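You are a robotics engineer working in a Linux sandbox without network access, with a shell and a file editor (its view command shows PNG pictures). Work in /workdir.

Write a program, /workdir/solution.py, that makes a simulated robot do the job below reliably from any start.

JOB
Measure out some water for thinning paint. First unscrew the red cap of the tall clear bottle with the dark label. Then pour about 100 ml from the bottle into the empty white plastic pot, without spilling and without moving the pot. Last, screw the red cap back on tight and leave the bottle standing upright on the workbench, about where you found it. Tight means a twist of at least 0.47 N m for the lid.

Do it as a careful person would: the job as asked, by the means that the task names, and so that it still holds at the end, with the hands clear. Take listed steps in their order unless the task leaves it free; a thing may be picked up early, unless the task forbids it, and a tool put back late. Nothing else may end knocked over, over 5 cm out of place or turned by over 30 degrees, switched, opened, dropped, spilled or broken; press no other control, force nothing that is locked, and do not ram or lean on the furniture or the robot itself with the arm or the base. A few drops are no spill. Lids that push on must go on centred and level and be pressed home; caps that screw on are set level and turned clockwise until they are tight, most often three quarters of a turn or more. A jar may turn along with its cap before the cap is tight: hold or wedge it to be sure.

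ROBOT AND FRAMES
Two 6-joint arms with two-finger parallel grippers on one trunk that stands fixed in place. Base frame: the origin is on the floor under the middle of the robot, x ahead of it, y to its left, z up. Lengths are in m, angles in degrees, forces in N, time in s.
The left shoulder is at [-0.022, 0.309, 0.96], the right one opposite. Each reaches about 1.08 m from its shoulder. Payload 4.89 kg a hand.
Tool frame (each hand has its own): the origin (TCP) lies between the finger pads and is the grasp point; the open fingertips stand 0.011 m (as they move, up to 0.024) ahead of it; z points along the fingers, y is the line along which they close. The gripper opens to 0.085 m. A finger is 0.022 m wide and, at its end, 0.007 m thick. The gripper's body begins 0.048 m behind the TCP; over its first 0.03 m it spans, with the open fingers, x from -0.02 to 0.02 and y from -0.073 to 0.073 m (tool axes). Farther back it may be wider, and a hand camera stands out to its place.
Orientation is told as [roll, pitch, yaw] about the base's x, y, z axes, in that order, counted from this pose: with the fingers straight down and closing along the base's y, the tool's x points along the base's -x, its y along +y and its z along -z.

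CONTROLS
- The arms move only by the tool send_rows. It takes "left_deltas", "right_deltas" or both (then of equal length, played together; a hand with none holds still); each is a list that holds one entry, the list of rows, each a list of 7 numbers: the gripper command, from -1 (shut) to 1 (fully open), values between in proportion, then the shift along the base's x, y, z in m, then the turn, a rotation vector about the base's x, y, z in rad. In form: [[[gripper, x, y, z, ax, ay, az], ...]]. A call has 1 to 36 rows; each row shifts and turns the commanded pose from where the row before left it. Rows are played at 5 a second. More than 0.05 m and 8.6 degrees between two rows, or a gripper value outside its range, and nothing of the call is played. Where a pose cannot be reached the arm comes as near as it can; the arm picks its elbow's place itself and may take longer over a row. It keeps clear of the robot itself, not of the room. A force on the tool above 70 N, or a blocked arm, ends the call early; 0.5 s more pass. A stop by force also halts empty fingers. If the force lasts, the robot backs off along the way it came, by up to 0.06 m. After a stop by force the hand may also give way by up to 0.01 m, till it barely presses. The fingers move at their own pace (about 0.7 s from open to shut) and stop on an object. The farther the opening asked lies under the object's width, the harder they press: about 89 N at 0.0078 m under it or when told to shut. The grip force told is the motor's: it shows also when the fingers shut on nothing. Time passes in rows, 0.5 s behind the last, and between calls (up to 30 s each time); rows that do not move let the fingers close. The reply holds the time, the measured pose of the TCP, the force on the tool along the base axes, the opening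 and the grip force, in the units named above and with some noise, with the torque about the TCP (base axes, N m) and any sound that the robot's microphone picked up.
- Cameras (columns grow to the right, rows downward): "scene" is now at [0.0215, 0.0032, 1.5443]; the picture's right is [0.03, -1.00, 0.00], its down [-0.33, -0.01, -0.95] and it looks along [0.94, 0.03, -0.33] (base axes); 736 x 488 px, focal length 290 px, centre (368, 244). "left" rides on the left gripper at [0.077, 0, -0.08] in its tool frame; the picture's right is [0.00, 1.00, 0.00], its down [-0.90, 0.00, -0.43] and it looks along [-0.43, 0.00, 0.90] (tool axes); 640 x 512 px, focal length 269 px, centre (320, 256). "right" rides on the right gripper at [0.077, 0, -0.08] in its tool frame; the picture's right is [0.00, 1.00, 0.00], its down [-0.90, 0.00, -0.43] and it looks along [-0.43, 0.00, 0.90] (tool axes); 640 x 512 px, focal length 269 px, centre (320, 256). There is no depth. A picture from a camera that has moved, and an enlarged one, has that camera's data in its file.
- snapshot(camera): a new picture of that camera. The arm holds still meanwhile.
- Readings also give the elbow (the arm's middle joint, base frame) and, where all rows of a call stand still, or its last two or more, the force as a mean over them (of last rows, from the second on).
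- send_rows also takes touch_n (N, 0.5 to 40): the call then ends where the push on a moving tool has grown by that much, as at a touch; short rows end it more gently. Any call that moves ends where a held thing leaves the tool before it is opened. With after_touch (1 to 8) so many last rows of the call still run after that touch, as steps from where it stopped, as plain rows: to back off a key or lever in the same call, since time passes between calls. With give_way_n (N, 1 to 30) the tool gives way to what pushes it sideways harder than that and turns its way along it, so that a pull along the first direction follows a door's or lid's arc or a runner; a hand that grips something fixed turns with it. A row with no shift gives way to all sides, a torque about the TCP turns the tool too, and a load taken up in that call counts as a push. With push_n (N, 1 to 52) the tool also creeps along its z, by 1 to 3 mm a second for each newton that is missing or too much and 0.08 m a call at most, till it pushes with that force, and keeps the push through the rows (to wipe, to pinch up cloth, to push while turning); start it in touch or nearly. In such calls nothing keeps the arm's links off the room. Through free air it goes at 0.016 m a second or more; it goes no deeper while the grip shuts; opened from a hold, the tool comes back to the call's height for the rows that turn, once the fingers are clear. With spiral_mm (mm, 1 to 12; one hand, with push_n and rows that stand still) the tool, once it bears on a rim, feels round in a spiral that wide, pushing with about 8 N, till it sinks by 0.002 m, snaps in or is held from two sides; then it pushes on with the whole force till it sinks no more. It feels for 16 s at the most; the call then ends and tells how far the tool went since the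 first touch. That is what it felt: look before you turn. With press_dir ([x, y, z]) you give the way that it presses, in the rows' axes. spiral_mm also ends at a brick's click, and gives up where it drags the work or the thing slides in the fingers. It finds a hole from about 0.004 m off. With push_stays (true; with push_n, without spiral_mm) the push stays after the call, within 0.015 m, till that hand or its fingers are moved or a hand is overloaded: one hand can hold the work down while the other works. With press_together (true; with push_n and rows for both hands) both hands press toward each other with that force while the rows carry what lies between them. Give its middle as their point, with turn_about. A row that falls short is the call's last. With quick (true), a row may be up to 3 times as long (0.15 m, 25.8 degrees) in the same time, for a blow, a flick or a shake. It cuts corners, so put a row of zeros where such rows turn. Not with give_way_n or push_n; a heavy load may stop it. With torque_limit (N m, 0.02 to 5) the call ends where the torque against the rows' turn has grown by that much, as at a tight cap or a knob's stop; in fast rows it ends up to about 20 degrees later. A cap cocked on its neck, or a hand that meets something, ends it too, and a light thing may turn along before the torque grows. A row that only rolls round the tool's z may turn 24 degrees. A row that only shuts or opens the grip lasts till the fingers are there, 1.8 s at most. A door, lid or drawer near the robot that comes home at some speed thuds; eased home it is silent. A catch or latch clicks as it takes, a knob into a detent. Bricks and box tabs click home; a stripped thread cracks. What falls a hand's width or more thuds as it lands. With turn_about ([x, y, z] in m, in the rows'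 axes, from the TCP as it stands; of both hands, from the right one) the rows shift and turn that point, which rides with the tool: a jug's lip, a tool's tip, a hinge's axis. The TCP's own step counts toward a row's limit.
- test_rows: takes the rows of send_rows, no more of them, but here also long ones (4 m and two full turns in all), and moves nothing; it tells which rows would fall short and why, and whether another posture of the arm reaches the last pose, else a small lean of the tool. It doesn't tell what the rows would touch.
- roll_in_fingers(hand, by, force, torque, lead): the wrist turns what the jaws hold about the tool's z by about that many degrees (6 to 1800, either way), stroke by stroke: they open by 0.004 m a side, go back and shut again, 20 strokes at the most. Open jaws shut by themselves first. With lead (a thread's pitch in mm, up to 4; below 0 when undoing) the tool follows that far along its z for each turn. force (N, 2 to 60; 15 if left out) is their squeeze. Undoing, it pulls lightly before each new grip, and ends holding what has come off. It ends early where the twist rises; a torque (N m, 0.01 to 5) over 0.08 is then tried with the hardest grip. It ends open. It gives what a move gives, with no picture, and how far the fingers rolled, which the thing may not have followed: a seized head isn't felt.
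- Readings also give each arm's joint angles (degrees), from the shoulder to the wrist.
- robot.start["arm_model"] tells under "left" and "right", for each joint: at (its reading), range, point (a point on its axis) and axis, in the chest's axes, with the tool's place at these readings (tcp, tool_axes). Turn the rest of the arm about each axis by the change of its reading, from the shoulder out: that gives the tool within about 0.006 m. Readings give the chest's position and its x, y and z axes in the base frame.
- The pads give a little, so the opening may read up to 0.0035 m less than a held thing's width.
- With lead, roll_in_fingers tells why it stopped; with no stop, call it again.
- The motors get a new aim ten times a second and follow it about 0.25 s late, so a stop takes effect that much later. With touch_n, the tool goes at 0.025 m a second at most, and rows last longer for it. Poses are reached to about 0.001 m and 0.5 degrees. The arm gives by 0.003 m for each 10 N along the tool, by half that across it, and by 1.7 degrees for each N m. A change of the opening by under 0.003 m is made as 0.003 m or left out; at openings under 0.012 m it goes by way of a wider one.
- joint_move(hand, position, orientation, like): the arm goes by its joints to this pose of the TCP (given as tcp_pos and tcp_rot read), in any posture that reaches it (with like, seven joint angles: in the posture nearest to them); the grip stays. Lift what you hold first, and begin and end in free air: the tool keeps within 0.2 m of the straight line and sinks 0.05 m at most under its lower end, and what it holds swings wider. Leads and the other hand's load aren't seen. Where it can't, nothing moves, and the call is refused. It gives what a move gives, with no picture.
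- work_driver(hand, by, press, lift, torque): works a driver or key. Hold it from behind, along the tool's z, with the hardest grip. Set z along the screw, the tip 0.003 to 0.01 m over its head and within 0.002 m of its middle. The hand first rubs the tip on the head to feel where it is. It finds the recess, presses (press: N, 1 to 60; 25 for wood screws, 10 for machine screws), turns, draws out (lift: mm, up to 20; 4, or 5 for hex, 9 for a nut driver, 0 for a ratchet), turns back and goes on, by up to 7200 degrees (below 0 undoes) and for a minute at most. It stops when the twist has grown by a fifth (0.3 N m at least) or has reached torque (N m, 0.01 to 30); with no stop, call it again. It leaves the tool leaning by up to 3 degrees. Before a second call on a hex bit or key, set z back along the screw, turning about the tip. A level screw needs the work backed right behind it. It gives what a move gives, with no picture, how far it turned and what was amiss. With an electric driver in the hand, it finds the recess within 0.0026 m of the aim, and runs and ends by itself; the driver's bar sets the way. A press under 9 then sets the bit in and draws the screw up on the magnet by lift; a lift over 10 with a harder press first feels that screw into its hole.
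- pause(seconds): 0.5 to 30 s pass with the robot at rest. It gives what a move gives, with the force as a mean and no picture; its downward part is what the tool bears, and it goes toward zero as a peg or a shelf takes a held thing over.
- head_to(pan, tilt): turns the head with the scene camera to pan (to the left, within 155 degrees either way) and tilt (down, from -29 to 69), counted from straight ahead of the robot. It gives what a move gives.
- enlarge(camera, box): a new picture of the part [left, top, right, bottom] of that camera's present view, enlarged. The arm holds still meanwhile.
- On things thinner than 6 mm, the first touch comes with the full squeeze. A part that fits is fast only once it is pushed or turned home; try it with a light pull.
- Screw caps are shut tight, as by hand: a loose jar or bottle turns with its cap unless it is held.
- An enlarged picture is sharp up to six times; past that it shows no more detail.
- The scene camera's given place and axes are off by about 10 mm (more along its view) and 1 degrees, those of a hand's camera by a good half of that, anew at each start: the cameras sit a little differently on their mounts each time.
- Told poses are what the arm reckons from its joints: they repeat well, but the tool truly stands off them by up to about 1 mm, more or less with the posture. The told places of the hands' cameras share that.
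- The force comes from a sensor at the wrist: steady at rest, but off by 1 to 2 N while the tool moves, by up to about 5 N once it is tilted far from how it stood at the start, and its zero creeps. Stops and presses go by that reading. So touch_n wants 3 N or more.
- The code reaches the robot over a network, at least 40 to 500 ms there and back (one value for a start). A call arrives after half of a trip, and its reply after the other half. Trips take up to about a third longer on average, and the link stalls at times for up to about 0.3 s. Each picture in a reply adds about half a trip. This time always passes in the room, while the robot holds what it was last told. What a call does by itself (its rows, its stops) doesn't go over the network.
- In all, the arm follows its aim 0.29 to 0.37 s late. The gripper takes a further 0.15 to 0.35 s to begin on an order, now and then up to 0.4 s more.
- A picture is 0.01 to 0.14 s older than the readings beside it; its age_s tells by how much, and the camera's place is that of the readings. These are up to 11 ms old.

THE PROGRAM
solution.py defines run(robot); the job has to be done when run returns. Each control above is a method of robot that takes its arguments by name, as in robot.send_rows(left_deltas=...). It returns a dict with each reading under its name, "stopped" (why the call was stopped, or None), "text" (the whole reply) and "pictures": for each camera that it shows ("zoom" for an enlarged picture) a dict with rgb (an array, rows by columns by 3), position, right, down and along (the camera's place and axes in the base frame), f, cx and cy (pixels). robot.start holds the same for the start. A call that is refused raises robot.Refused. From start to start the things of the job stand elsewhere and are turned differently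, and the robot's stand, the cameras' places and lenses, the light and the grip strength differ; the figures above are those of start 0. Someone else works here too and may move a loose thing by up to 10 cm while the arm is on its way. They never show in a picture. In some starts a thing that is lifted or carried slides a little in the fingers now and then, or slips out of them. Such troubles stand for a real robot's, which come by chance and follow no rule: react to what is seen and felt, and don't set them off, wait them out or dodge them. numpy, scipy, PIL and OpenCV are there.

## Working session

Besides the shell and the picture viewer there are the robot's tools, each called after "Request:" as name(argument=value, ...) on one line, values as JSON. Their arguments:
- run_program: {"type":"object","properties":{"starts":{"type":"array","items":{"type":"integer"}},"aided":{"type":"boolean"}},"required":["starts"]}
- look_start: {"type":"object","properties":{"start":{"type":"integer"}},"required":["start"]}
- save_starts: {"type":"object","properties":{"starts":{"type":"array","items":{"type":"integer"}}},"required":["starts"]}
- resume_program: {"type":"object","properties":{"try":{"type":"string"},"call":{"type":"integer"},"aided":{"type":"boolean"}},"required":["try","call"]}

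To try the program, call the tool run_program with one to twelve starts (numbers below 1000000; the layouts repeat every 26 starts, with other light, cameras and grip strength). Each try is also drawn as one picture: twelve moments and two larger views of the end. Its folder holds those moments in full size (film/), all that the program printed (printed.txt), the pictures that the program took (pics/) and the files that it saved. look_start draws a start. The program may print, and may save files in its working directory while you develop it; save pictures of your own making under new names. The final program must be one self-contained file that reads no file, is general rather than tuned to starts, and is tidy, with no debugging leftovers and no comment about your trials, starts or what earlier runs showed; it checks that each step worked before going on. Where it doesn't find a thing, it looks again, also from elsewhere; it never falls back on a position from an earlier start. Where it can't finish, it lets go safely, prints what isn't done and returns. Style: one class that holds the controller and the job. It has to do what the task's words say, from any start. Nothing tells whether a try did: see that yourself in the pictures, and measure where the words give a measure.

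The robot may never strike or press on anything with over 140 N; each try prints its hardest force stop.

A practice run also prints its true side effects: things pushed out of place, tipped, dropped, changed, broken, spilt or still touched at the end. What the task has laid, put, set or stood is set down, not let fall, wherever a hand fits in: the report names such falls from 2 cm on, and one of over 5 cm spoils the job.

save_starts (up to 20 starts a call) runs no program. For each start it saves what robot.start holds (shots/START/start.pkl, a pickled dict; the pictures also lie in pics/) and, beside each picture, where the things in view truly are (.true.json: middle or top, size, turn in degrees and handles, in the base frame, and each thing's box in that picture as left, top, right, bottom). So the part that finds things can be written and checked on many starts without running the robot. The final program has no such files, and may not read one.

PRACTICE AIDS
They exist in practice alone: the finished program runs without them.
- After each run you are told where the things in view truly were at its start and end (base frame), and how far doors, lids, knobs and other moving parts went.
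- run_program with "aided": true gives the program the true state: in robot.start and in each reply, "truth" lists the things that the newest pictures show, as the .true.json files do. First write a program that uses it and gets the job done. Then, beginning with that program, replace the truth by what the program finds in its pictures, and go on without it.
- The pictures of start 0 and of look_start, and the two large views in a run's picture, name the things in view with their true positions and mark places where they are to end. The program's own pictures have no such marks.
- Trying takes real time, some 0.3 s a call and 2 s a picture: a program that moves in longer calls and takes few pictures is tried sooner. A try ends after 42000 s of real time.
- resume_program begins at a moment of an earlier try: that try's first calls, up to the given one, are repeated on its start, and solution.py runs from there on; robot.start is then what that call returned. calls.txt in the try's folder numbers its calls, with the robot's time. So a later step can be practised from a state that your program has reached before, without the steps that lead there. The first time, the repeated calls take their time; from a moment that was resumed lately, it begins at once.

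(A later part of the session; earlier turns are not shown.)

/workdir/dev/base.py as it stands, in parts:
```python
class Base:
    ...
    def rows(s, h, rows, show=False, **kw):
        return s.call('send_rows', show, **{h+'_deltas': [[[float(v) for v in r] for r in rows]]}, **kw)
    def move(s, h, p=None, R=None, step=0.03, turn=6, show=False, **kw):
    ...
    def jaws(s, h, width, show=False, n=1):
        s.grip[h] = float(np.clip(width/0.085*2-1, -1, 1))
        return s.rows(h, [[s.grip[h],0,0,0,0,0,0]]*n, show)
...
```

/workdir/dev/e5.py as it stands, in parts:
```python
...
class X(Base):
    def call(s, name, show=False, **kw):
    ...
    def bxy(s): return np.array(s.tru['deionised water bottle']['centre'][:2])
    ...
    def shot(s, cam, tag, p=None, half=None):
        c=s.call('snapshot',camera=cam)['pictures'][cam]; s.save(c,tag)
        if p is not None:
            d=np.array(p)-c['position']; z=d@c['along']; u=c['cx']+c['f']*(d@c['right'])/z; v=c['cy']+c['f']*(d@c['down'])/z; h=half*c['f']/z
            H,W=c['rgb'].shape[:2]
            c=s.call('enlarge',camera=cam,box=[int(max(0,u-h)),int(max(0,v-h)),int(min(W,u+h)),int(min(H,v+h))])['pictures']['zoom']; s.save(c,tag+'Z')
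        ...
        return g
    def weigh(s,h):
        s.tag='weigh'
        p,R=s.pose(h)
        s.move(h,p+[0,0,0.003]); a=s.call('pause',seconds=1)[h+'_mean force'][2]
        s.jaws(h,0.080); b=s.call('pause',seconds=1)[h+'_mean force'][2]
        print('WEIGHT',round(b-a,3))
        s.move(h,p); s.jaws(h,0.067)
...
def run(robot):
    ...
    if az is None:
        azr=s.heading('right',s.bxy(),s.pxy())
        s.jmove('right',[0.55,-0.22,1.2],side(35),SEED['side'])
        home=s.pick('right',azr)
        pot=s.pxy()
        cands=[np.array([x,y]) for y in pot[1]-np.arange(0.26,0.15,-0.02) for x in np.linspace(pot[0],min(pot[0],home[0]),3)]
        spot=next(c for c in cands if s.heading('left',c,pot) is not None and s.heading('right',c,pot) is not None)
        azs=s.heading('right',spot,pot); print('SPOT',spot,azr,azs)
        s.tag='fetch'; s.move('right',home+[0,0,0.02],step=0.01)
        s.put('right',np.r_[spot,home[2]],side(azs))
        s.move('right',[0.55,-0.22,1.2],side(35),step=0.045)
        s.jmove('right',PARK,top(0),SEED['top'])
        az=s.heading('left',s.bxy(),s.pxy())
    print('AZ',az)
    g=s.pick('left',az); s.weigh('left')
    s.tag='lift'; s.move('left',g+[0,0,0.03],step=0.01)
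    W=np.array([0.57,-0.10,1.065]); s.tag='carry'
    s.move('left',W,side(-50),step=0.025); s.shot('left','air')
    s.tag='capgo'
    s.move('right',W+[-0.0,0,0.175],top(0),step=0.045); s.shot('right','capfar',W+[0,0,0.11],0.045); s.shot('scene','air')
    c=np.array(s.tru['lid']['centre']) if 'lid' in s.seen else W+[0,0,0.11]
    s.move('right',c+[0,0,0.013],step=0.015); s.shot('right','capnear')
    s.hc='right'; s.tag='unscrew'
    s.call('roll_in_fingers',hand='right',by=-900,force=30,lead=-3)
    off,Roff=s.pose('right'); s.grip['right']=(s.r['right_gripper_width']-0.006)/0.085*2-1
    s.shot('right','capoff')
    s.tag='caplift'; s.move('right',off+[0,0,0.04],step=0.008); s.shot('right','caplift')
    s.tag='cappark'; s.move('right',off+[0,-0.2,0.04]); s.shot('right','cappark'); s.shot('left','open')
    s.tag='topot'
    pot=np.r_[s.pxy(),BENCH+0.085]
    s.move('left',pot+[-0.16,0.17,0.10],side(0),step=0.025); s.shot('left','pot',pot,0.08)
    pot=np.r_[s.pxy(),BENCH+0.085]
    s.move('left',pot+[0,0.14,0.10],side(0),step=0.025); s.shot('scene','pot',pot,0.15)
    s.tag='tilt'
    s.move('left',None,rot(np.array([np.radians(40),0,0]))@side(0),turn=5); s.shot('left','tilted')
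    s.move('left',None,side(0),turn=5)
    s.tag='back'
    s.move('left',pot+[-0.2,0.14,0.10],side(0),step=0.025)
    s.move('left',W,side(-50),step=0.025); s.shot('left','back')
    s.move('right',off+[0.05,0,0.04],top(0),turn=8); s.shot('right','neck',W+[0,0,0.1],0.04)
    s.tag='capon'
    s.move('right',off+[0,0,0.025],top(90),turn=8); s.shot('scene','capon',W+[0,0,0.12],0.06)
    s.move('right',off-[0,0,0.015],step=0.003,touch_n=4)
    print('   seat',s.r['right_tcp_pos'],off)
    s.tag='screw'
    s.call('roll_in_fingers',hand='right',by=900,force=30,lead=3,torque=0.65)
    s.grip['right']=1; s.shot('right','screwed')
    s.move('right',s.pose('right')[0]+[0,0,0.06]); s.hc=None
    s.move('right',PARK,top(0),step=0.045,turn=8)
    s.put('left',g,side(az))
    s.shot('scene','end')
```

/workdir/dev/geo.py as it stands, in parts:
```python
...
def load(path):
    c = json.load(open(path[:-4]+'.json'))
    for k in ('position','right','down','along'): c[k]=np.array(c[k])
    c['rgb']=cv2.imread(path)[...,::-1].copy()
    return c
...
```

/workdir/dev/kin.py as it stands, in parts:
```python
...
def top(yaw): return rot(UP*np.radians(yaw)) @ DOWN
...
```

Request:
run_program(starts=[0,1], aided=true)

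```text
start 0: the program ran to its end; ended at 190 s after 81 calls; force stops 0; side effects: spirit/cap is still touched; picture: runs/006_start0/film.png
truly, at the start (base frame, m): deionised water bottle middle [0.937, -0.409, 1.031], turned -141.0 degrees; mixing pot middle [0.867, 0.143, 0.953], turned -51.0 degrees
truly, at the end (base frame, m): deionised water bottle middle [0.866, -0.117, 1.031], turned -130.0 degrees; mixing pot middle [0.867, 0.143, 0.953], turned -51.0 degrees; lid middle [0.687, -0.028, 1.056], turned 146.0 degrees; battery pack middle [1.051, -0.12, 0.936], turned -90.0 degrees; fixings drawer middle [0.978, 0.01, 0.77], slid to 0.0 (shut 0.0, open 0.34); driver trigger middle [1.167, -0.156, 0.936], slid to -0.0 (shut 0.0, open 0.008); cordless driver middle [1.15, -0.144, 0.936], turned -90.0 degrees
truly, parts that move: tools drawer slides from 0 (shut) to 340 (open) mm: 0 at the start, 0 to 0 on the way, 0 at the end; driver chuck turns from 0 (shut) to 360 (open) degrees: -0 at the start, -0 to -0 on the way, -0 at the end; driver trigger slides from 0 (shut) to 8 (open) mm: -0 at the start, -0 to -0 on the way, -0 at the end; first screw slides from 0 (shut) to 18 (open) mm: 0 at the start, 0 to 0 on the way, 0 at the end; second screw slides from 0 (shut) to 18 (open) mm: 0 at the start, 0 to 0 on the way, 0 at the end; first nail slides from 0 (shut) to 18 (open) mm: 0 at the start, 0 to 0 on the way, 0 at the end; second nail slides from 0 (shut) to 18 (open) mm: 0 at the start, 0 to 0 on the way, 0 at the end; fixings drawer slides from 0 (shut) to 340 (open) mm: 0 at the start, 0 to 0 on the way, 0 at the end
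w0.0335 g53 F[0.2, 0.2, -0.2] | mix [0.867, 0.143, 0.953] t0 y-51 
 133.3   206 send_ back     dei@l [-12, 0, 0] t2 y-155 w0.0705 g36 F[-1.8, -1.8, -11.1] | lid@r [-1, 0, 8] t0 y-164 w0.0335 g53 F[0.0, 0.0, 0.1] | mix [0.867, 0.143, 0.953] t0 y-51 
 138.9   216 send_ back     dei@l [-12, 1, 0] t2 y-155 w0.0705 g36 F[-1.4, -1.7, -11.5] | lid@r [0, 0, 8] t0 y27 w0.0335 g53 F[0.4, -1.0, -0.3] | mix [0.867, 0.143, 0.953] t0 y-51 
 143.1   224 send_ capon    dei@l [-12, 1, 1] t2 y-155 w0.0705 g35 F[-1.1, -1.4, -11.1] | lid@r [-1, 0, 8] t0 y116 w0.0335 g53 F[0.1, -0.6, -0.3] | mix [0.867, 0.143, 0.953] t0 y-51 
send_rows stopped: stopped in row 10 (right hand): the force on the tool changed by as much as was asked; the commanded pose now lies on the row's line, as far along as the tool got
 146.6   231 send_ capon    dei@l [-11, 0, 1] t2 y-155 w0.0705 g35 F[-1.4, -1.4, -12.2] | lid@r [-1, 0, 8] t0 y116 w0.0335 g52 F[0.3, -0.7, 0.1] | mix [0.867, 0.143, 0.953] t0 y-51 ["stopped in row 10 (right hand): the force on the tool changed by as much as was asked; the commanded pose now lies on the row's line, as far along as the tool got"]
   seat [0.5712, -0.1018, 1.1975] [ 0.5716 -0.1014  1.1939]
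roll_in_fingers stopped: the grip shut on nothing
 175.2   276 roll_ screw    dei@l [-13, 0, 0] t2 y-155 w0.0705 g34 F[-1.07, -1.38, -13.84] | lid@r [-2, 4, 43] t44 y27 w0.0 g78 F[-0.84, -1.05, 1.6] | mix [0.867, 0.143, 0.953] t0 y-51 ['fingers rolled: 220.0', 'strokes: 2', 'stopped: the grip shut on nothing']
 177.6   281 send_ screw    dei@l [-13, 0, 0] t2 y-155 w0.0705 g35 F[-1.5, -1.4, -12.2] | lid@r [-13, 78, 185] t152 y114 w0.0853 g0 F[-0.2, -0.6, -0.6] | mix [0.867, 0.143, 0.953] t0 y-51 
 180.8   286 send_ screw    dei@l [-13, 0, 0] t2 y-155 w0.0705 g36 F[-1.5, -2.1, -12.7] | lid [0.522, -0.031, 1.095] t152 y114 | mix [0.867, 0.143, 0.953] t0 y-51 
 184.0   291 send_ put      dei@l [-13, 0, 0] t2 y-130 w0.0705 g35 F[-2.4, -3.2, -11.5] | lid [0.795, -0.075, 1.086] t153 y139 | mix [0.867, 0.143, 0.953] t0 y-51 
 185.6   294 send_ put      dei@l [-13, 1, 0] t1 y-130 w0.0705 g36 F[-4.4, -0.5, 4.3] | lid [0.794, -0.076, 1.074] t152 y139 | mix [0.867, 0.143, 0.953] t0 y-51 
 188.0   297 send_ put      dei@l [-14, 0, -3] t0 y-130 w0.0853 g0 F[-2.22, -2.68, -6.87] | lid [0.794, -0.077, 1.073] t149 y146 | mix [0.867, 0.143, 0.953] t0 y-51 
 189.7   299 send_ put      dei [0.866, -0.117, 1.031] t0 y-130 | lid [0.687, -0.027, 1.056] t150 y146 | mix [0.867, 0.143, 0.953] t0 y-51

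start 1: the program ran to its end; ended at 156 s after 64 calls; force stops 0; side effects: none; picture: runs/006_start1/film.png
truly, at the start (base frame, m): deionised water bottle middle [0.933, -0.053, 1.031], turned 76.0 degrees; mixing pot middle [0.933, 0.186, 0.953], turned -164.0 degrees
truly, at the end (base frame, m): deionised water bottle middle [0.935, -0.052, 1.031], turned 67.0 degrees; mixing pot middle [0.933, 0.186, 0.953], turned -164.0 degrees; lid middle [0.935, -0.052, 1.146], turned 76.0 degrees; battery pack middle [1.101, -0.07, 0.936], turned -90.0 degrees; fixings drawer middle [1.028, 0.06, 0.77], slid to 0.0 (shut 0.0, open 0.34); driver trigger middle [1.217, -0.106, 0.936], slid to -0.0 (shut 0.0, open 0.008); cordless driver middle [1.2, -0.094, 0.936], turned -90.0 degrees
truly, parts that move: fixings drawer slides from 0 (shut) to 340 (open) mm: 0 at the start, 0 to 0 on the way, 0 at the end; driver trigger slides from 0 (shut) to 8 (open) mm: -0 at the start, -0 to -0 on the way, -0 at the end; driver chuck turns from 0 (shut) to 360 (open) degrees: -0 at the start, -0 to -0 on the way, -0 at the end; sander switch slides from 0 (shut) to 14 (open) mm: -0 at the start, -0 to -0 on the way, -0 at the end
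43 w0.0339 g71 F[-0.4, -0.4, 0.2] | mix [0.933, 0.186, 0.953] t0 y-164 
  99.1   158 send_ back     dei@l [-6, 0, 3] t1 y46 w0.072 g43 F[0.6, -0.2, -5.9] | lid@r [0, -1, 13] t0 y43 w0.0339 g71 F[-0.2, -0.4, 0.1] | mix [0.933, 0.186, 0.953] t0 y-164 
 104.6   169 send_ back     dei@l [-6, -1, 4] t1 y46 w0.072 g43 F[0.9, -0.2, -6.1] | lid@r [1, 0, 13] t1 y-130 w0.0339 g71 F[-0.1, 0.8, 0.1] | mix [0.933, 0.186, 0.953] t0 y-164 
 108.2   178 send_ capon    dei@l [-6, 0, 3] t1 y46 w0.072 g43 F[0.8, -0.3, -6.1] | lid@r [0, 0, 14] t1 y-41 w0.0339 g70 F[0.3, -0.1, 0.8] | mix [0.933, 0.186, 0.953] t0 y-164 
send_rows stopped: stopped in row 14 (right hand): the force on the tool changed by as much as was asked; the commanded pose now lies on the row's line, as far along as the tool got
 112.2   185 send_ capon    dei@l [-6, -1, 4] t0 y46 w0.072 g43 F[0.7, -0.5, -7.3] | lid@r [-1, 0, 14] t0 y-41 w0.0339 g70 F[0.1, 0.5, 1.1] | mix [0.933, 0.186, 0.953] t0 y-164 ["stopped in row 14 (right hand): the force on the tool changed by as much as was asked; the commanded pose now lies on the row's line, as far along as the tool got"]
   seat [0.5731, -0.1037, 1.1876] [ 0.5737 -0.1042  1.1964]
roll_in_fingers stopped: the twist at the wrist rose to the torque asked for
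 141.5   230 roll_ screw    dei@l [-6, -1, 2] t1 y38 w0.0723 g44 F[0.87, -0.56, -6.58] | lid@r [-1, 1, 15] t1 y46 w0.0507 g0 F[-0.08, 0.38, 0.29] | mix [0.933, 0.186, 0.953] t0 y-164 ['fingers rolled: 264.0', 'strokes: 4', 'stopped: the twist at the wrist rose to the torque asked for']
 143.2   233 send_ screw    dei@l [-6, -1, 2] t1 y38 w0.0723 g44 F[0.7, -0.2, -6.3] | lid@r [-1, 0, 74] t1 y46 w0.0849 g0 F[-0.6, 0.1, -0.1] | mix [0.933, 0.186, 0.953] t0 y-164 
 146.2   238 send_ screw    dei@l [-6, 0, 3] t1 y38 w0.0723 g44 F[0.9, -0.4, -6.2] | lid [0.573, -0.103, 1.171] t1 y46 | mix [0.933, 0.186, 0.953] t0 y-164 
 150.0   244 send_ put      dei@l [-6, 0, 3] t1 y68 w0.0723 g44 F[0.9, -0.1, -6.1] | lid [0.937, -0.055, 1.163] t1 y76 | mix [0.933, 0.186, 0.953] t0 y-164 
 151.2   245 send_ put      dei@l [-6, 0, 2] t0 y67 w0.0723 g44 F[0.5, 0.4, -1.7] | lid [0.935, -0.053, 1.146] t0 y76 | mix [0.933, 0.186, 0.953] t0 y-164 
 153.6   248 send_ put      dei@l [-7, -1, 2] t0 y67 w0.0852 g0 F[0.88, 0.04, -1.49] | lid [0.935, -0.052, 1.146] t0 y76 | mix [0.933, 0.186, 0.953] t0 y-164 
 155.3   249 send_ put      dei [0.935, -0.052, 1.031] t0 y67 | lid [0.935, -0.052, 1.146] t0 y76 | mix [0.933, 0.186, 0.953] t0 y-164
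```

```bash
cd /workdir/runs; cut -c1-250 006_start0/printed.txt | sed 's/| mix.*y-51//' ; echo; cut -c1-250 006_start1/printed.txt | sed 's/| mix.*y-164//' | head -40
```

```text
   1.9     1 send_ start    dei [0.937, -0.409, 1.031] t0 y-141  
jmove left [0.55 0.22 1.2 ] [-14.9 -16.4   0.  116.3  10.  -40.1  -0. ]
   5.5     4 joint start    dei [0.937, -0.409, 1.031] t0 y-141  
   6.9     5 head_ start    dei [0.937, -0.409, 1.031] t0 y-141  
jmove right [ 0.55 -0.22  1.2 ] [-14.9 -16.4   0.  116.4  10.  -40.1  -0. ]
  12.1    11 joint start    dei [0.937, -0.409, 1.031] t0 y-141 | lid [0.937, -0.409, 1.145] t0 y-141  
  14.2    13 send_ approach dei [0.937, -0.409, 1.031] t0 y-141 | lid [0.937, -0.409, 1.145] t0 y-141  
  17.0    16 send_ approach dei [0.937, -0.409, 1.031] t0 y-141 | lid [0.937, -0.409, 1.145] t0 y-141  
  19.6    19 send_ approach dei [0.937, -0.409, 1.031] t0 y-141 | lid [0.937, -0.409, 1.145] t0 y-141  
  21.9    22 send_ grip     dei@r [-3, 0, 1] t0 y-141 w0.0707 g34 F[0.43, -2.62, 2.81] | lid [0.937, -0.409, 1.146] t0 y-141  
SPOT [ 0.867 -0.117] -5 10
  24.5    27 send_ fetch    dei@r [-26, 1, 1] t0 y-140 w0.0725 g0 F[1.2, -3.5, 3.4] | lid [0.939, -0.409, 1.146] t0 y-140  
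  27.9    33 send_ put      dei@r [-26, 0, 2] t1 y-125 w0.0707 g34 F[2.7, -8.2, 14.0] | lid [0.868, -0.116, 1.146] t1 y-125  
  30.0    37 send_ put      dei@r [-14, 1, 1] t0 y-125 w0.0707 g34 F[4.3, -12.0, 31.1] | lid [0.869, -0.118, 1.146] t0 y-125  
  32.7    41 send_ put      dei@r [-15, 0, 0] t0 y-125 w0.0853 g0 F[0.42, -3.16, 3.68] | lid [0.869, -0.119, 1.145] t0 y-125  
  34.5    42 send_ put      dei [0.869, -0.119, 1.031] t0 y-125 | lid [0.869, -0.119, 1.145] t0 y-125  
  36.9    44 send_ put      dei [0.869, -0.119, 1.031] t0 y-125 | lid [0.869, -0.119, 1.145] t0 y-125  
jmove right [ 0.4  -0.55  1.3 ] [-42.5 -15.5   0.   79.4  63.9  90.  -42.5]
  40.5    46 joint put      dei [0.869, -0.119, 1.031] t0 y-125  
AZ -25
  43.2    49 send_ approach dei [0.869, -0.119, 1.031] t0 y-125 | lid [0.869, -0.119, 1.145] t0 y-125  
  46.0    52 send_ approach dei [0.869, -0.119, 1.031] t0 y-125 | lid [0.869, -0.119, 1.145] t0 y-125  
  48.6    54 send_ approach dei [0.869, -0.119, 1.031] t0 y-125 | lid [0.869, -0.119, 1.145] t0 y-125  
  50.6    56 send_ grip     dei@l [-3, 1, 1] t0 y-125 w0.0715 g41 F[-2.31, -2.1, -5.33] | lid [0.87, -0.12, 1.146] t0 y-125  
  52.1    59 send_ weigh    dei@l [-3, 1, 2] t0 y-125 w0.0715 g41 F[-1.9, -2.8, -11.4] | lid [0.87, -0.12, 1.147] t0 y-125  
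  53.8    61 pause weigh    dei@l [-3, 1, 1] t0 y-125 w0.0715 g40 F[-1.98, -2.74, -11.61] | lid [0.87, -0.12, 1.147] t0 y-125  
  55.7    64 send_ weigh    dei@l [-5, 0, 1] t0 y-125 w0.0808 g0 F[-1.86, -2.7, -8.01] | lid [0.87, -0.119, 1.145] t0 y-125  
  57.4    65 pause weigh    dei@l [-5, 0, 1] t0 y-125 w0.0808 g0 F[-1.74, -2.92, -5.56] | lid [0.87, -0.119, 1.145] t0 y-125  
WEIGHT 6.05
  58.5    66 send_ weigh    dei@l [-5, 0, 1] t0 y-125 w0.0808 g0 F[-1.8, -3.1, -5.7] | lid [0.87, -0.119, 1.145] t0 y-125  
  60.7    68 send_ weigh    dei@l [-4, 1, 2] t0 y-126 w0.0712 g42 F[-2.03, -2.42, -5.48] | lid [0.87, -0.12, 1.146] t0 y-126  
  62.1    71 send_ lift     dei@l [-5, 1, 1] t0 y-126 w0.0712 g42 F[-1.5, -3.0, -11.7] | lid [0.871, -0.121, 1.174] t0 y-126  
  65.3    76 send_ carry    dei@l [-6, 0, 1] t0 y-155 w0.0705 g36 F[-0.9, -1.5, -12.0] | lid [0.57, -0.102, 1.173] t0 y-155  
  69.6    83 send_ capgo    dei@l [-6, 0, 2] t0 y-155 w0.0705 g35 F[-1.5, -1.2, -11.5] | lid [0.571, -0.102, 1.173] t0 y-155  
  73.2    90 send_ capgo    dei@l [-6, 0, 2] t0 y-155 w0.0705 g35 F[-1.5, -1.6, -12.1] | lid [0.571, -0.102, 1.173] t0 y-155  
roll_in_fingers stopped: it has come off its thread and is still held
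 107.2   154 roll_ unscrew  dei@l [-6, 1, 1] t0 y-155 w0.0705 g35 F[-1.5, -1.3, -11.5] | lid@r [-1, 0, 12] t0 y-163 w0.034 g89 F[-0.5, -0.8, -0.1]  ['fingers rolled: -351.0', 'strokes: 4', 'stopped: it has come off 
 109.6   159 send_ caplift  dei@l [-6, 1, 1] t0 y-155 w0.0705 g35 F[-1.4, -1.3, -11.8] | lid@r [-1, 0, 12] t0 y-163 w0.034 g55 F[-0.1, -1.0, 0.0]  
 112.2   164 send_ cappark  dei@l [-6, 1, 1] t0 y-155 w0.0705 g35 F[-1.9, -1.6, -11.3] | lid@r [-1, 0, 8] t0 y-164 w0.0335 g52 F[0.1, -0.3, -0.5]  
 117.4   174 send_ topot    dei@l [-9, 0, 0] t1 y-105 w0.0705 g35 F[-3.2, -4.5, -10.0] | lid@r [-1, 0, 8] t0 y-164 w0.0335 g53 F[0.2, -0.2, 0.3]  
 120.4   181 send_ topot    dei@l [-8, 0, 1] t2 y-105 w0.0705 g35 F[-3.3, -4.4, -9.8] | lid@r [0, 0, 8] t0 y-164 w0.0335 g53 F[0.5, 0.1, -0.2]  
 123.7   188 send_ tilt     dei@l [-11, 0, 1] t40 y-109 w0.0705 g36 F[-2.9, -3.9, -9.9] | lid@r [-1, 0, 8] t0 y-164 w0.0335 g53 F[0.7, -0.3, -0.1]  
 126.5   194 send_ tilt     dei@l [-11, 0, 0] t2 y-105 w0.0705 g35 F[-3.0, -4.4, -10.2] | lid@r [-1, 0, 8] t0 y-164 w0.0335 g53 F[0.5, -0.1, -0.1]  
 129.1   198 send_ back     dei@l [-11, 0, 1] t2 y-105 w0.0705 g35 F[-2.7, -4.3, -10.2] | lid@r [-1, 0, 8] t0 y-164 w0.0335 g53 F[0.2, 0.2, -0.2]  
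 133.3   206 send_ back     dei@l [-12, 0, 0] t2 y-155 w0.0705 g36 F[-1.8, -1.8, -11.1] | lid@r [-1, 0, 8] t0 y-164 w0.0335 g53 F[0.0, 0.0, 0.1]  
 138.9   216 send_ back     dei@l [-12, 1, 0] t2 y-155 w0.0705 g36 F[-1.4, -1.7, -11.5] | lid@r [0, 0, 8] t0 y27 w0.0335 g53 F[0.4, -1.0, -0.3]  
 143.1   224 send_ capon    dei@l [-12, 1, 1] t2 y-155 w0.0705 g35 F[-1.1, -1.4, -11.1] | lid@r [-1, 0, 8] t0 y116 w0.0335 g53 F[0.1, -0.6, -0.3]  
send_rows stopped: stopped in row 10 (right hand): the force on the tool changed by as much as was asked; the commanded pose now lies on the row's line, as far along as the tool got
 146.6   231 send_ capon    dei@l [-11, 0, 1] t2 y-155 w0.0705 g35 F[-1.4, -1.4, -12.2] | lid@r [-1, 0, 8] t0 y116 w0.0335 g52 F[0.3, -0.7, 0.1]  ["stopped in row 10 (right hand): the force on the tool changed by as
   seat [0.5712, -0.1018, 1.1975] [ 0.5716 -0.1014  1.1939]
roll_in_fingers stopped: the grip shut on nothing
 175.2   276 roll_ screw    dei@l [-13, 0, 0] t2 y-155 w0.0705 g34 F[-1.07, -1.38, -13.84] | lid@r [-2, 4, 43] t44 y27 w0.0 g78 F[-0.84, -1.05, 1.6]  ['fingers rolled: 220.0', 'strokes: 2', 'stopped: the grip shut o
 177.6   281 send_ screw    dei@l [-13, 0, 0] t2 y-155 w0.0705 g35 F[-1.5, -1.4, -12.2] | lid@r [-13, 78, 185] t152 y114 w0.0853 g0 F[-0.2, -0.6, -0.6]  
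 180.8   286 send_ screw    dei@l [-13, 0, 0] t2 y-155 w0.0705 g36 F[-1.5, -2.1, -12.7] | lid [0.522, -0.031, 1.095] t152 y114  
 184.0   291 send_ put      dei@l [-13, 0, 0] t2 y-130 w0.0705 g35 F[-2.4, -3.2, -11.5] | lid [0.795, -0.075, 1.086] t153 y139  
 185.6   294 send_ put      dei@l [-13, 1, 0] t1 y-130 w0.0705 g36 F[-4.4, -0.5, 4.3] | lid [0.794, -0.076, 1.074] t152 y139  
 188.0   297 send_ put      dei@l [-14, 0, -3] t0 y-130 w0.0853 g0 F[-2.22, -2.68, -6.87] | lid [0.794, -0.077, 1.073] t149 y146  
 189.7   299 send_ put      dei [0.866, -0.117, 1.031] t0 y-130 | lid [0.687, -0.027, 1.056] t150 y146  

   2.6     2 send_ start    dei [0.933, -0.053, 1.031] t0 y76  
jmove left [0.55 0.22 1.2 ] [-14.9 -16.4   0.  116.4  10.  -40.1  -0. ]
   6.2     4 joint start    dei [0.933, -0.053, 1.031] t0 y76  
   7.4     5 head_ start    dei [0.933, -0.053, 1.031] t0 y76  
AZ -20
  10.3     9 send_ approach dei [0.933, -0.053, 1.031] t0 y76 | lid [0.933, -0.053, 1.145] t0 y76  
  12.7    12 send_ approach dei [0.933, -0.053, 1.031] t0 y76 | lid [0.933, -0.053, 1.145] t0 y76  
  15.0    15 send_ approach dei [0.933, -0.053, 1.031] t0 y76 | lid [0.933, -0.053, 1.145] t0 y76  
  17.3    18 send_ grip     dei@l [-3, 0, 0] t0 y76 w0.072 g43 F[-0.54, 0.28, -0.18] | lid [0.934, -0.053, 1.146] t0 y76  
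  18.6    20 send_ weigh    dei@l [-3, 0, 1] t0 y76 w0.072 g43 F[0.7, 0.1, -6.1] | lid [0.935, -0.053, 1.146] t0 y76  
  20.2    23 pause weigh    dei@l [-4, -1, 1] t0 y76 w0.072 g43 F[0.72, 0.18, -6.23] | lid [0.935, -0.053, 1.146] t0 y76  
  22.2    26 send_ weigh    dei@l [-6, 0, 1] t0 y76 w0.0804 g0 F[0.74, 0.08, -2.27] | lid [0.935, -0.053, 1.145] t0 y76  
  23.8    27 pause weigh    dei@l [-5, 0, 1] t0 y76 w0.0804 g0 F[0.88, 0.11, -0.69] | lid [0.935, -0.053, 1.145] t0 y76  
WEIGHT 5.54
  24.9    28 send_ weigh    dei@l [-6, -1, 3] t0 y76 w0.0804 g0 F[1.0, 0.1, -0.8] | lid [0.935, -0.053, 1.145] t0 y76  
  27.2    30 send_ weigh    dei@l [-6, 0, 4] t0 y76 w0.072 g43 F[-0.01, 0.73, -0.71] | lid [0.936, -0.054, 1.146] t0 y76  
  28.6    33 send_ lift     dei@l [-6, 0, 4] t0 y76 w0.072 g43 F[1.0, 0.4, -6.4] | lid [0.937, -0.055, 1.172] t0 y76  
  32.4    38 send_ carry    dei@l [-6, 0, 4] t1 y46 w0.072 g43 F[0.8, -0.7, -6.3] | lid [0.573, -0.103, 1.174] t1 y46  
  35.7    44 send_ capgo    dei@l [-6, -1, 4] t1 y46 w0.072 g43 F[1.1, -0.6, -6.3] | lid [0.574, -0.103, 1.174] t1 y46  
  37.9    49 send_ capgo    dei@l [-6, 0, 4] t1 y46 w0.072 g42 F[1.2, -0.6, -6.4] | lid [0.574, -0.103, 1.174] t1 y46  
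roll_in_fingers stopped: it has come off its thread and is still held
  73.5   111 roll_ unscrew  dei@l [-6, 0, 4] t0 y46 w0.072 g43 F[0.7, -0.7, -6.4] | lid@r [0, 0, 13] t0 y43 w0.0339 g71 F[0.7, -0.1, -0.2]  ['fingers rolled: -351.0', 'strokes: 4', 'stopped: it has come off its thr
  75.7   116 send_ caplift  dei@l [-6, 0, 4] t0 y46 w0.072 g43 F[0.6, -0.5, -6.6] | lid@r [0, 0, 13] t0 y43 w0.0339 g71 F[0.1, -0.5, -0.4]  
  78.2   120 send_ cappark  dei@l [-6, 0, 4] t0 y46 w0.072 g43 F[0.9, -0.5, -6.5] | lid@r [0, -1, 14] t0 y43 w0.0339 g71 F[0.1, 0.2, 0.4]  
  83.5   130 send_ topot    dei@l [-6, 0, 3] t0 y96 w0.072 g42 F[0.7, 0.4, -6.4] | lid@r [0, -1, 14] t0 y43 w0.0339 g70 F[0.3, 0.8, 0.4]  
  86.1   136 send_ topot    dei@l [-6, -1, 4] t0 y96 w0.072 g43 F[0.5, 0.4, -6.3] | lid@r [0, -1, 14] t0 y43 w0.0339 g71 F[-0.4, 0.0, 0.3]  
  89.2   142 send_ tilt     dei@l [-6, 0, 3] t39 y98 w0.072 g43 F[0.7, 0.2, -6.1] | lid@r [0, -1, 14] t0 y43 w0.0339 g70 F[-0.4, 0.1, 0.3]  
  91.8   146 send_ tilt     dei@l [-6, 0, 4] t1 y96 w0.072 g43 F[0.9, 0.1, -6.2] | lid@r [0, -1, 14] t0 y43 w0.0339 g71 F[-0.3, 0.0, 0.3]  
  94.5   151 send_ back     dei@l [-6, 0, 4] t0 y95 w0.072 g42 F[0.8, 0.1, -6.3] | lid@r [0, -1, 14] t0 y43 w0.0339 g71 F[-0.4, -0.4, 0.2]  
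  99.1   158 send_ back     dei@l [-6, 0, 3] t1 y46 w0.072 g43 F[0.6, -0.2, -5.9] | lid@r [0, -1, 13] t0 y43 w0.0339 g71 F[-0.2, -0.4, 0.1]  
 104.6   169 send_ back     dei@l [-6, -1, 4] t1 y46 w0.072 g43 F[0.9, -0.2, -6.1] | lid@r [1, 0, 13] t1 y-130 w0.0339 g71 F[-0.1, 0.8, 0.1]  
 108.2   178 send_ capon    dei@l [-6, 0, 3] t1 y46 w0.072 g43 F[0.8, -0.3, -6.1] | lid@r [0, 0, 14] t1 y-41 w0.0339 g70 F[0.3, -0.1, 0.8]  
send_rows stopped: stopped in row 14 (right hand): the force on the tool changed by as much as was asked; the commanded pose now lies on the row's line, as far along as the tool got
 112.2   185 send_ capon    dei@l [-6, -1, 4] t0 y46 w0.072 g43 F[0.7, -0.5, -7.3] | lid@r [-1, 0, 14] t0 y-41 w0.0339 g70 F[0.1, 0.5, 1.1]  ["stopped in row 14 (right hand): the force on the tool changed by as muc
   seat [0.5731, -0.1037, 1.1876] [ 0.5737 -0.1042  1.1964]
roll_in_fingers stopped: the twist at the wrist rose to the torque asked for
 141.5   230 roll_ screw    dei@l [-6, -1, 2] t1 y38 w0.0723 g44 F[0.87, -0.56, -6.58] | lid@r [-1, 1, 15] t1 y46 w0.0507 g0 F[-0.08, 0.38, 0.29]  ['fingers rolled: 264.0', 'strokes: 4', 'stopped: the twist at the 
 143.2   233 send_ screw    dei@l [-6, -1, 2] t1 y38 w0.0723 g44 F[0.7, -0.2, -6.3] | lid@r [-1, 0, 74] t1 y46 w0.0849 g0 F[-0.6, 0.1, -0.1]  
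 146.2   238 send_ screw    dei@l [-6, 0, 3] t1 y38 w0.0723 g44 F[0.9, -0.4, -6.2] | lid [0.573, -0.103, 1.171] t1 y46  
 150.0   244 send_ put      dei@l [-6, 0, 3] t1 y68 w0.0723 g44 F[0.9, -0.1, -6.1] | lid [0.937, -0.055, 1.163] t1 y76  
```

View /workdir/runs/006_start0/film.png

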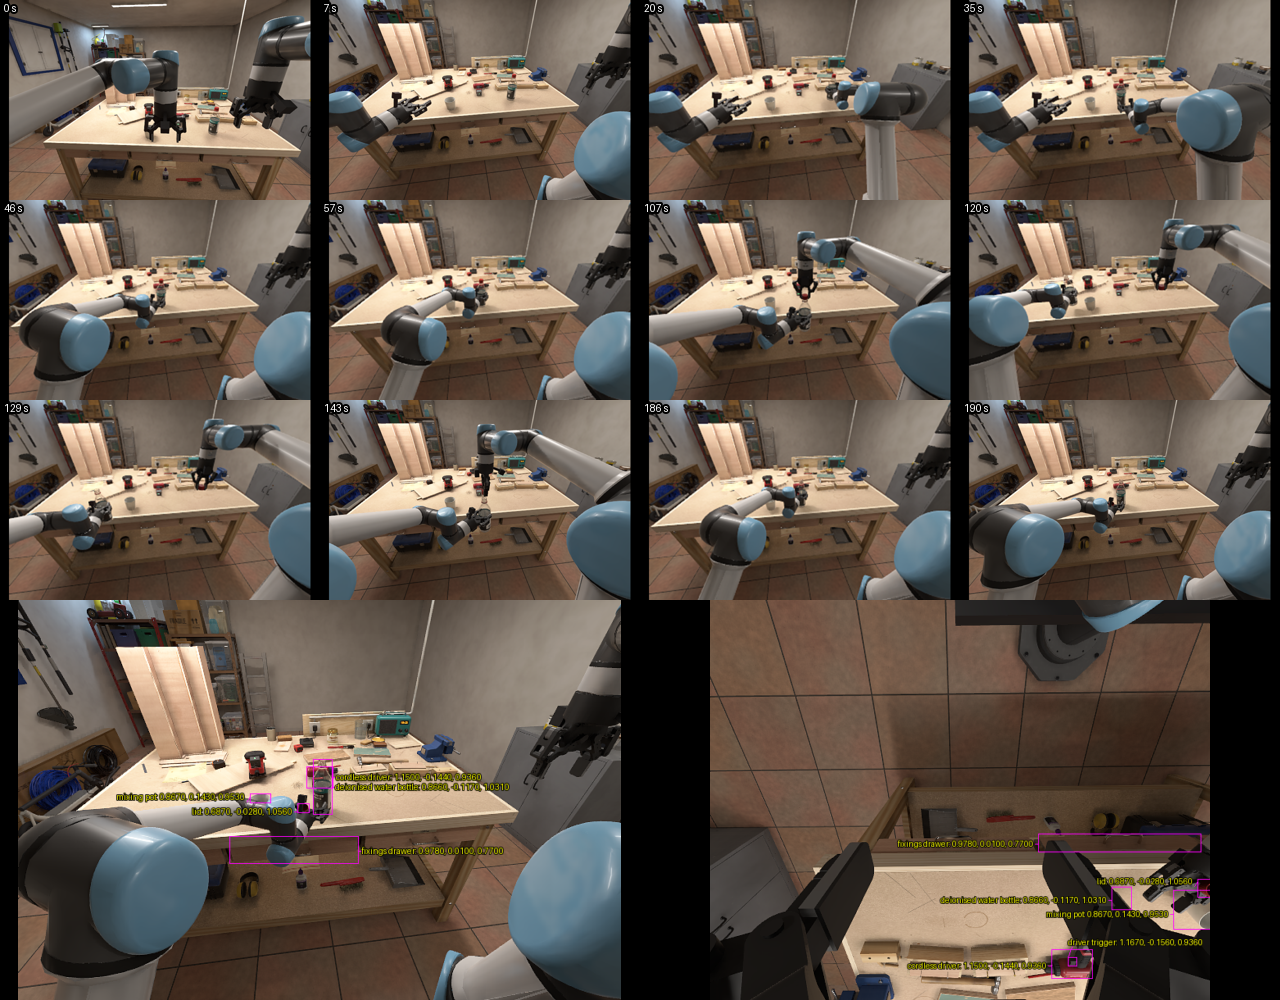

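```bash
cd /workdir; cat > dev/mont.py <<'EOF'
import sys, pickle, glob, cv2, numpy as np, os
def mont(ims, out, cols=4, w=480, labels=None):
    h=int(w*0.8); rows=(len(ims)+cols-1)//cols
    M=np.zeros((rows*h,cols*w,3),np.uint8)
    for i,im in enumerate(ims):
        s=min(w/im.shape[1],h/im.shape[0]); t=cv2.resize(np.ascontiguousarray(im),None,fx=s,fy=s,interpolation=cv2.INTER_AREA)[:h,:w].copy()
        if labels: cv2.putText(t,labels[i],(4,16),0,0.5,(0,255,0),1,cv2.LINE_AA)
        M[(i//cols)*h:(i//cols)*h+t.shape[0],(i%cols)*w:(i%cols)*w+t.shape[1]]=t
    cv2.imwrite(out,M[...,::-1])
if __name__=='__main__':
    fs=[f for a in sys.argv[3:] for f in sorted(glob.glob(a))]
    ims=[pickle.load(open(f,'rb'))['cam']['rgb'] if f.endswith('pkl') else cv2.imread(f)[...,::-1] for f in fs]
    mont(ims,'/tmp/m.png',int(sys.argv[1]),int(sys.argv[2]),[f.split('/')[-2][4:]+' '+os.path.basename(f)[:-4] for f in fs])
EOF
ls runs/006_start0/*.pkl | xargs -n1 basename | tr '\n' ' '; python3 dev/mont.py 4 480 'runs/006_start0/d0[12]*' 'runs/006_start0/d0[89]*' 'runs/006_start0/d1*' 'runs/006_start0/d2*' 
```

```text
d01_survey.pkl d02_surveyZ.pkl d03_far.pkl d04_farZ.pkl d05_near.pkl d06_nearZ.pkl d07_held.pkl d08_far.pkl d09_farZ.pkl d10_near.pkl d11_nearZ.pkl d12_held.pkl d13_air.pkl d14_capfar.pkl d15_capfarZ.pkl d16_air.pkl d17_capnear.pkl d18_capoff.pkl d19_caplift.pkl d20_cappark.pkl d21_open.pkl d22_pot.pkl d23_potZ.pkl d24_pot.pkl d25_potZ.pkl d26_tilted.pkl d27_back.pkl d28_neck.pkl d29_neckZ.pkl d30_capon.pkl d31_caponZ.pkl d32_screwed.pkl d33_end.pkl 
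```

View /tmp/m.png

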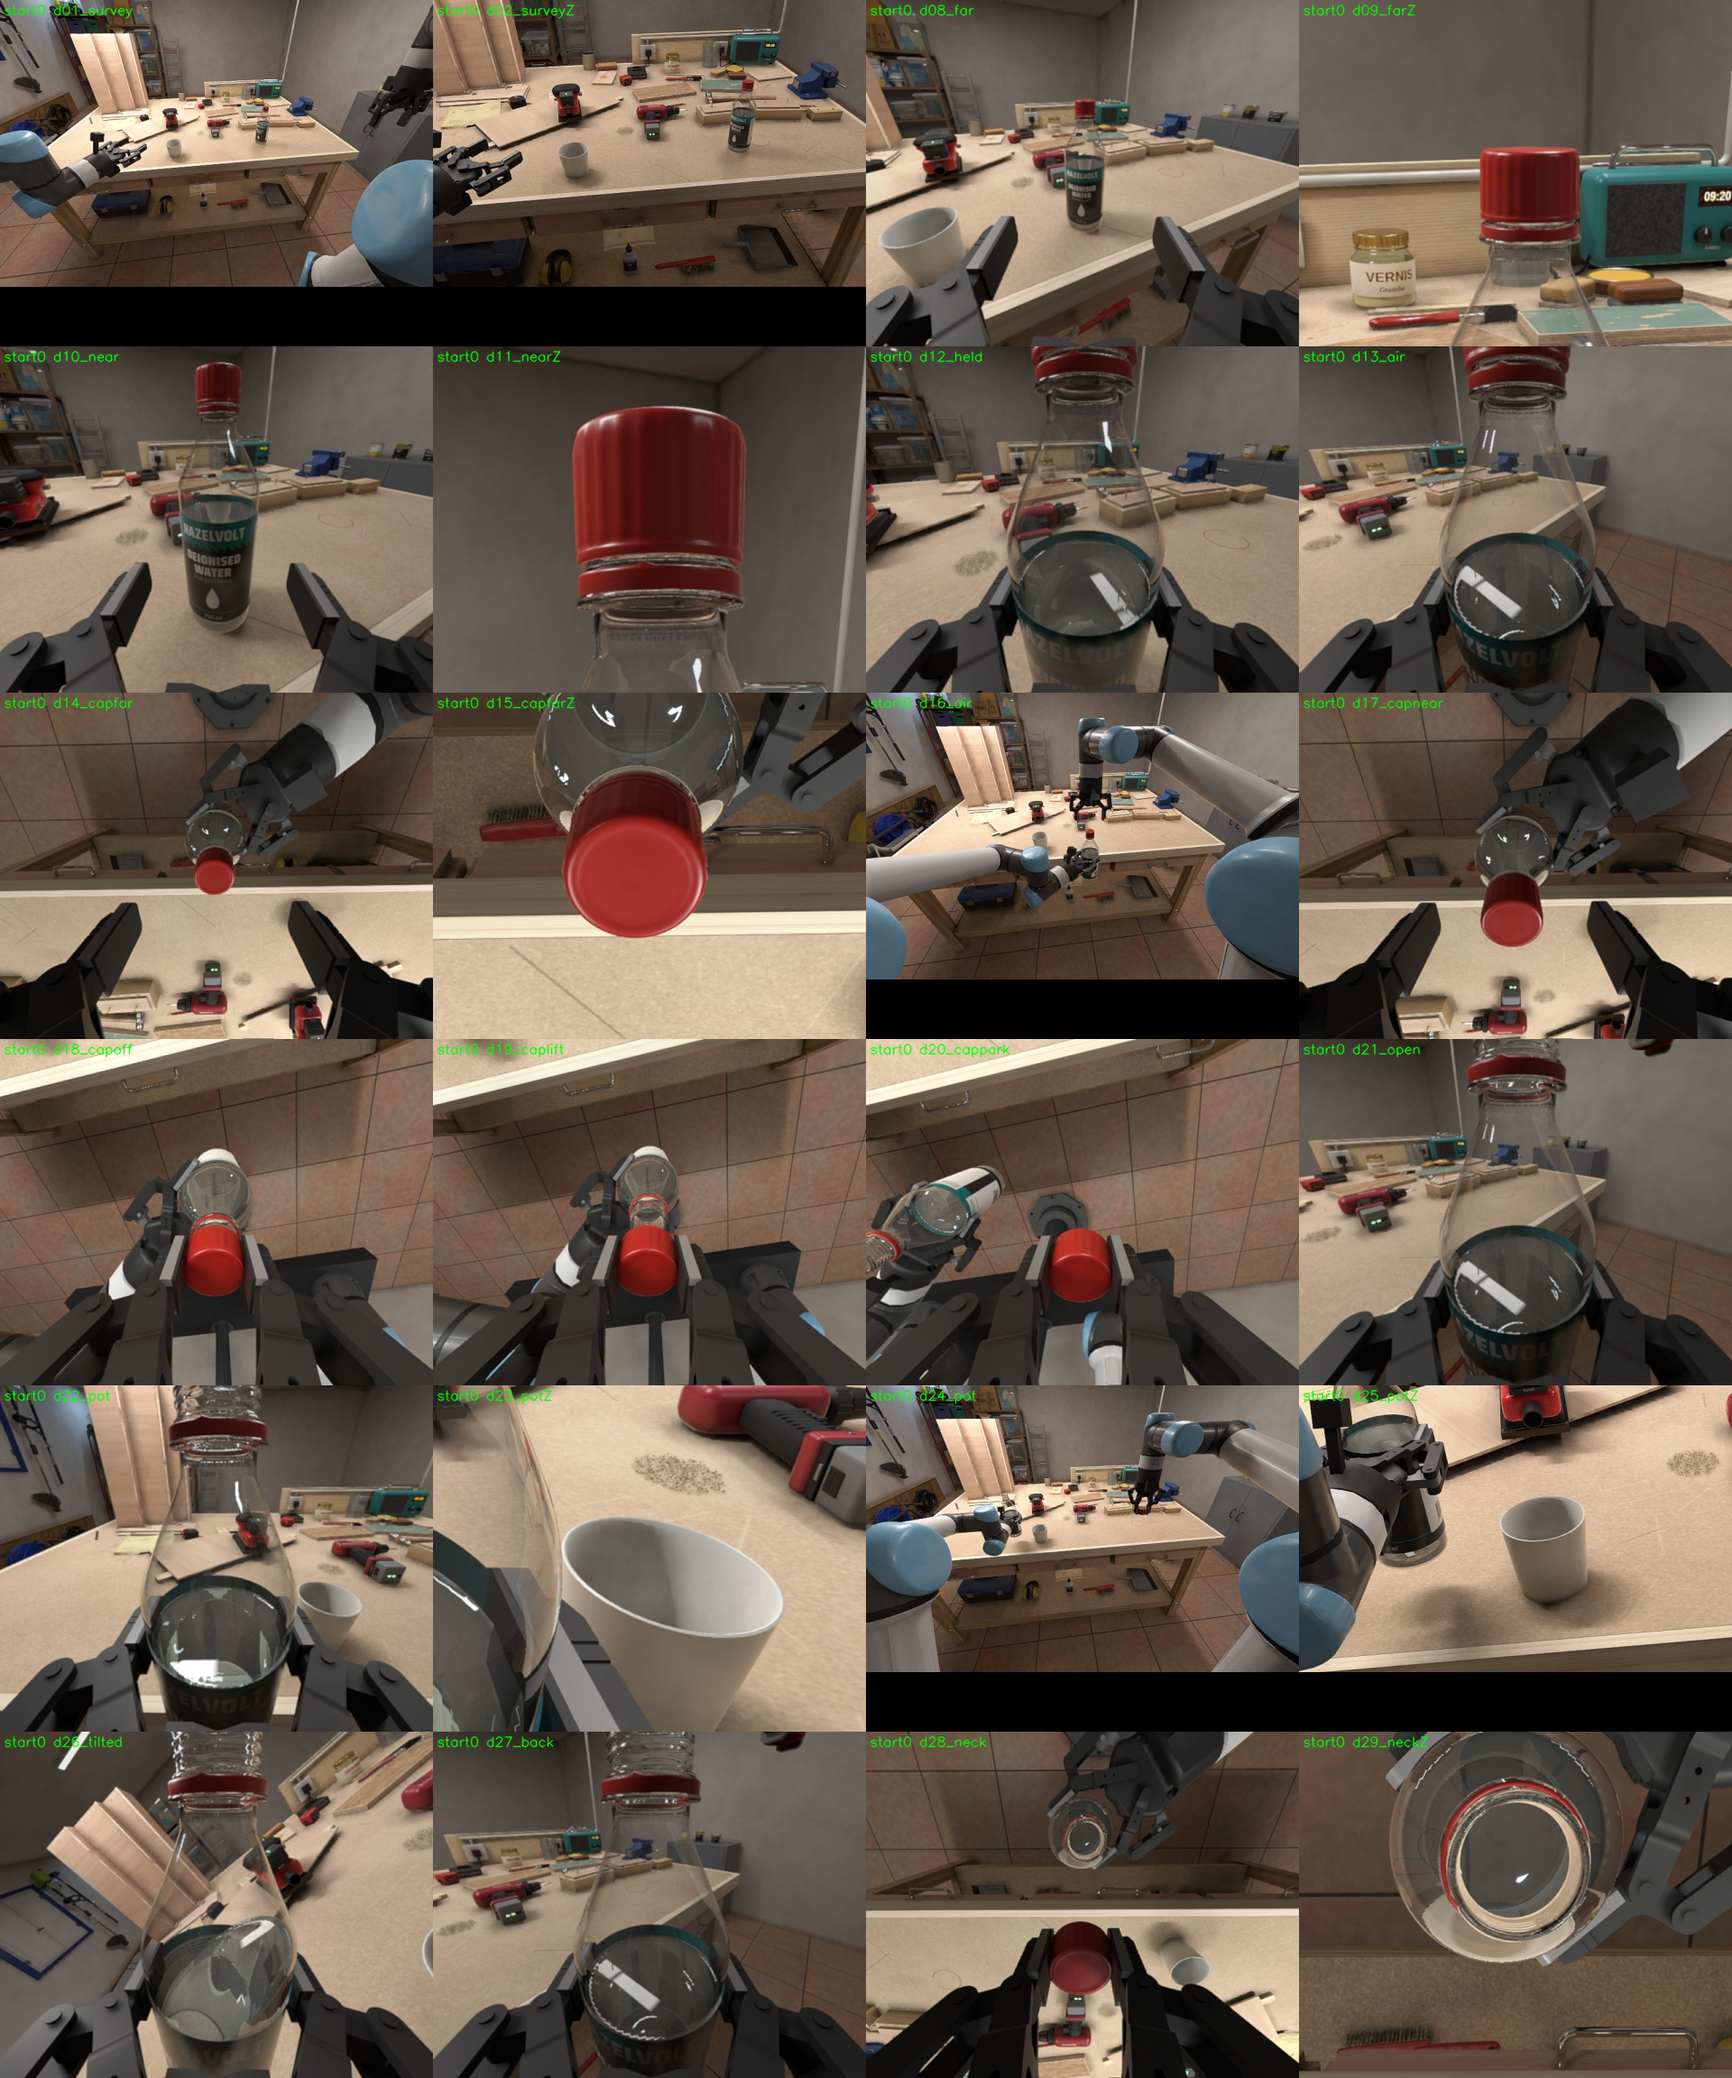

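```bash
cd /workdir && python3 - <<'EOF'
s=open('dev/e5.py').read()
s=s.replace("""    def weigh(s,h):""","""    def lift(s,h,g,dz):
        for k in range(3):
            s.tag='lift'; s.move(h,g+[0,0,dz],step=0.01); s.call('pause',seconds=0.5)
            if s.tru['deionised water bottle']['centre'][2]>1.031+dz-0.012: return
            print('SLIPPED'); s.shot(h,'slipped'); s.jaws(h,0.085); g[:2]=s.bxy(); s.move(h,g); s.jaws(h,0.067)
    def weigh(s,h):""")
s=s.replace("s.tag='fetch'; s.move('right',home+[0,0,0.02],step=0.01)","s.lift('right',home,0.025)")
s=s.replace("s.tag='lift'; s.move('left',g+[0,0,0.03],step=0.01)","s.lift('left',g,0.03)")
s=s.replace("s.move(h,p+[0,0,0.003]); a=s.call('pause',seconds=1)[h+'_mean force'][2]\n        s.jaws(h,0.080); b=s.call('pause',seconds=1)[h+'_mean force'][2]",
"s.move(h,p+[0,0,0.003]); a=s.call('pause',seconds=1)[h+'_mean force'][2]\n        s.jaws(h,0.080); b=s.call('pause',seconds=1)[h+'_mean force'][2]; b=s.call('pause',seconds=1)[h+'_mean force'][2]")
s=s.replace("s.shot('right','capoff')","s.shot('right','capoff',off+[0,0,-0.012],0.03); s.shot('left','off',W+[0,0,0.09],0.026)")
s=s.replace("s.shot('left','back')","s.shot('left','back',W+[0,0,0.09],0.026)")
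s=s.replace("s.move('right',off+[0.05,0,0.04],top(0),turn=8); s.shot('right','neck',W+[0,0,0.1],0.04)","s.move('right',off+[0,0,0.05],top(90),turn=8); s.shot('right','neck',off+[0,0,0.038],0.03)")
s=s.replace("""    s.tag='screw'
""","""    if s.r['right_tcp_pos'][2]>off[2]-0.004:
        s.tag='spiral'
        s.rows('right',[[s.grip['right'],0,0,0,0,0,0]]*5,push_n=8,spiral_mm=6); print(s.r['text'][-600:])
    s.tag='screw'
""")
s=s.replace("pot+[-0.16,0.17,0.10]","pot+[-0.14,0.18,0.10]")
open('dev/e5.py','w').write(s)
EOF
(cat dev/kin.py dev/base.py; echo "import pickle"; cat dev/e5.py) > solution.py
```

```text
(no output)
```

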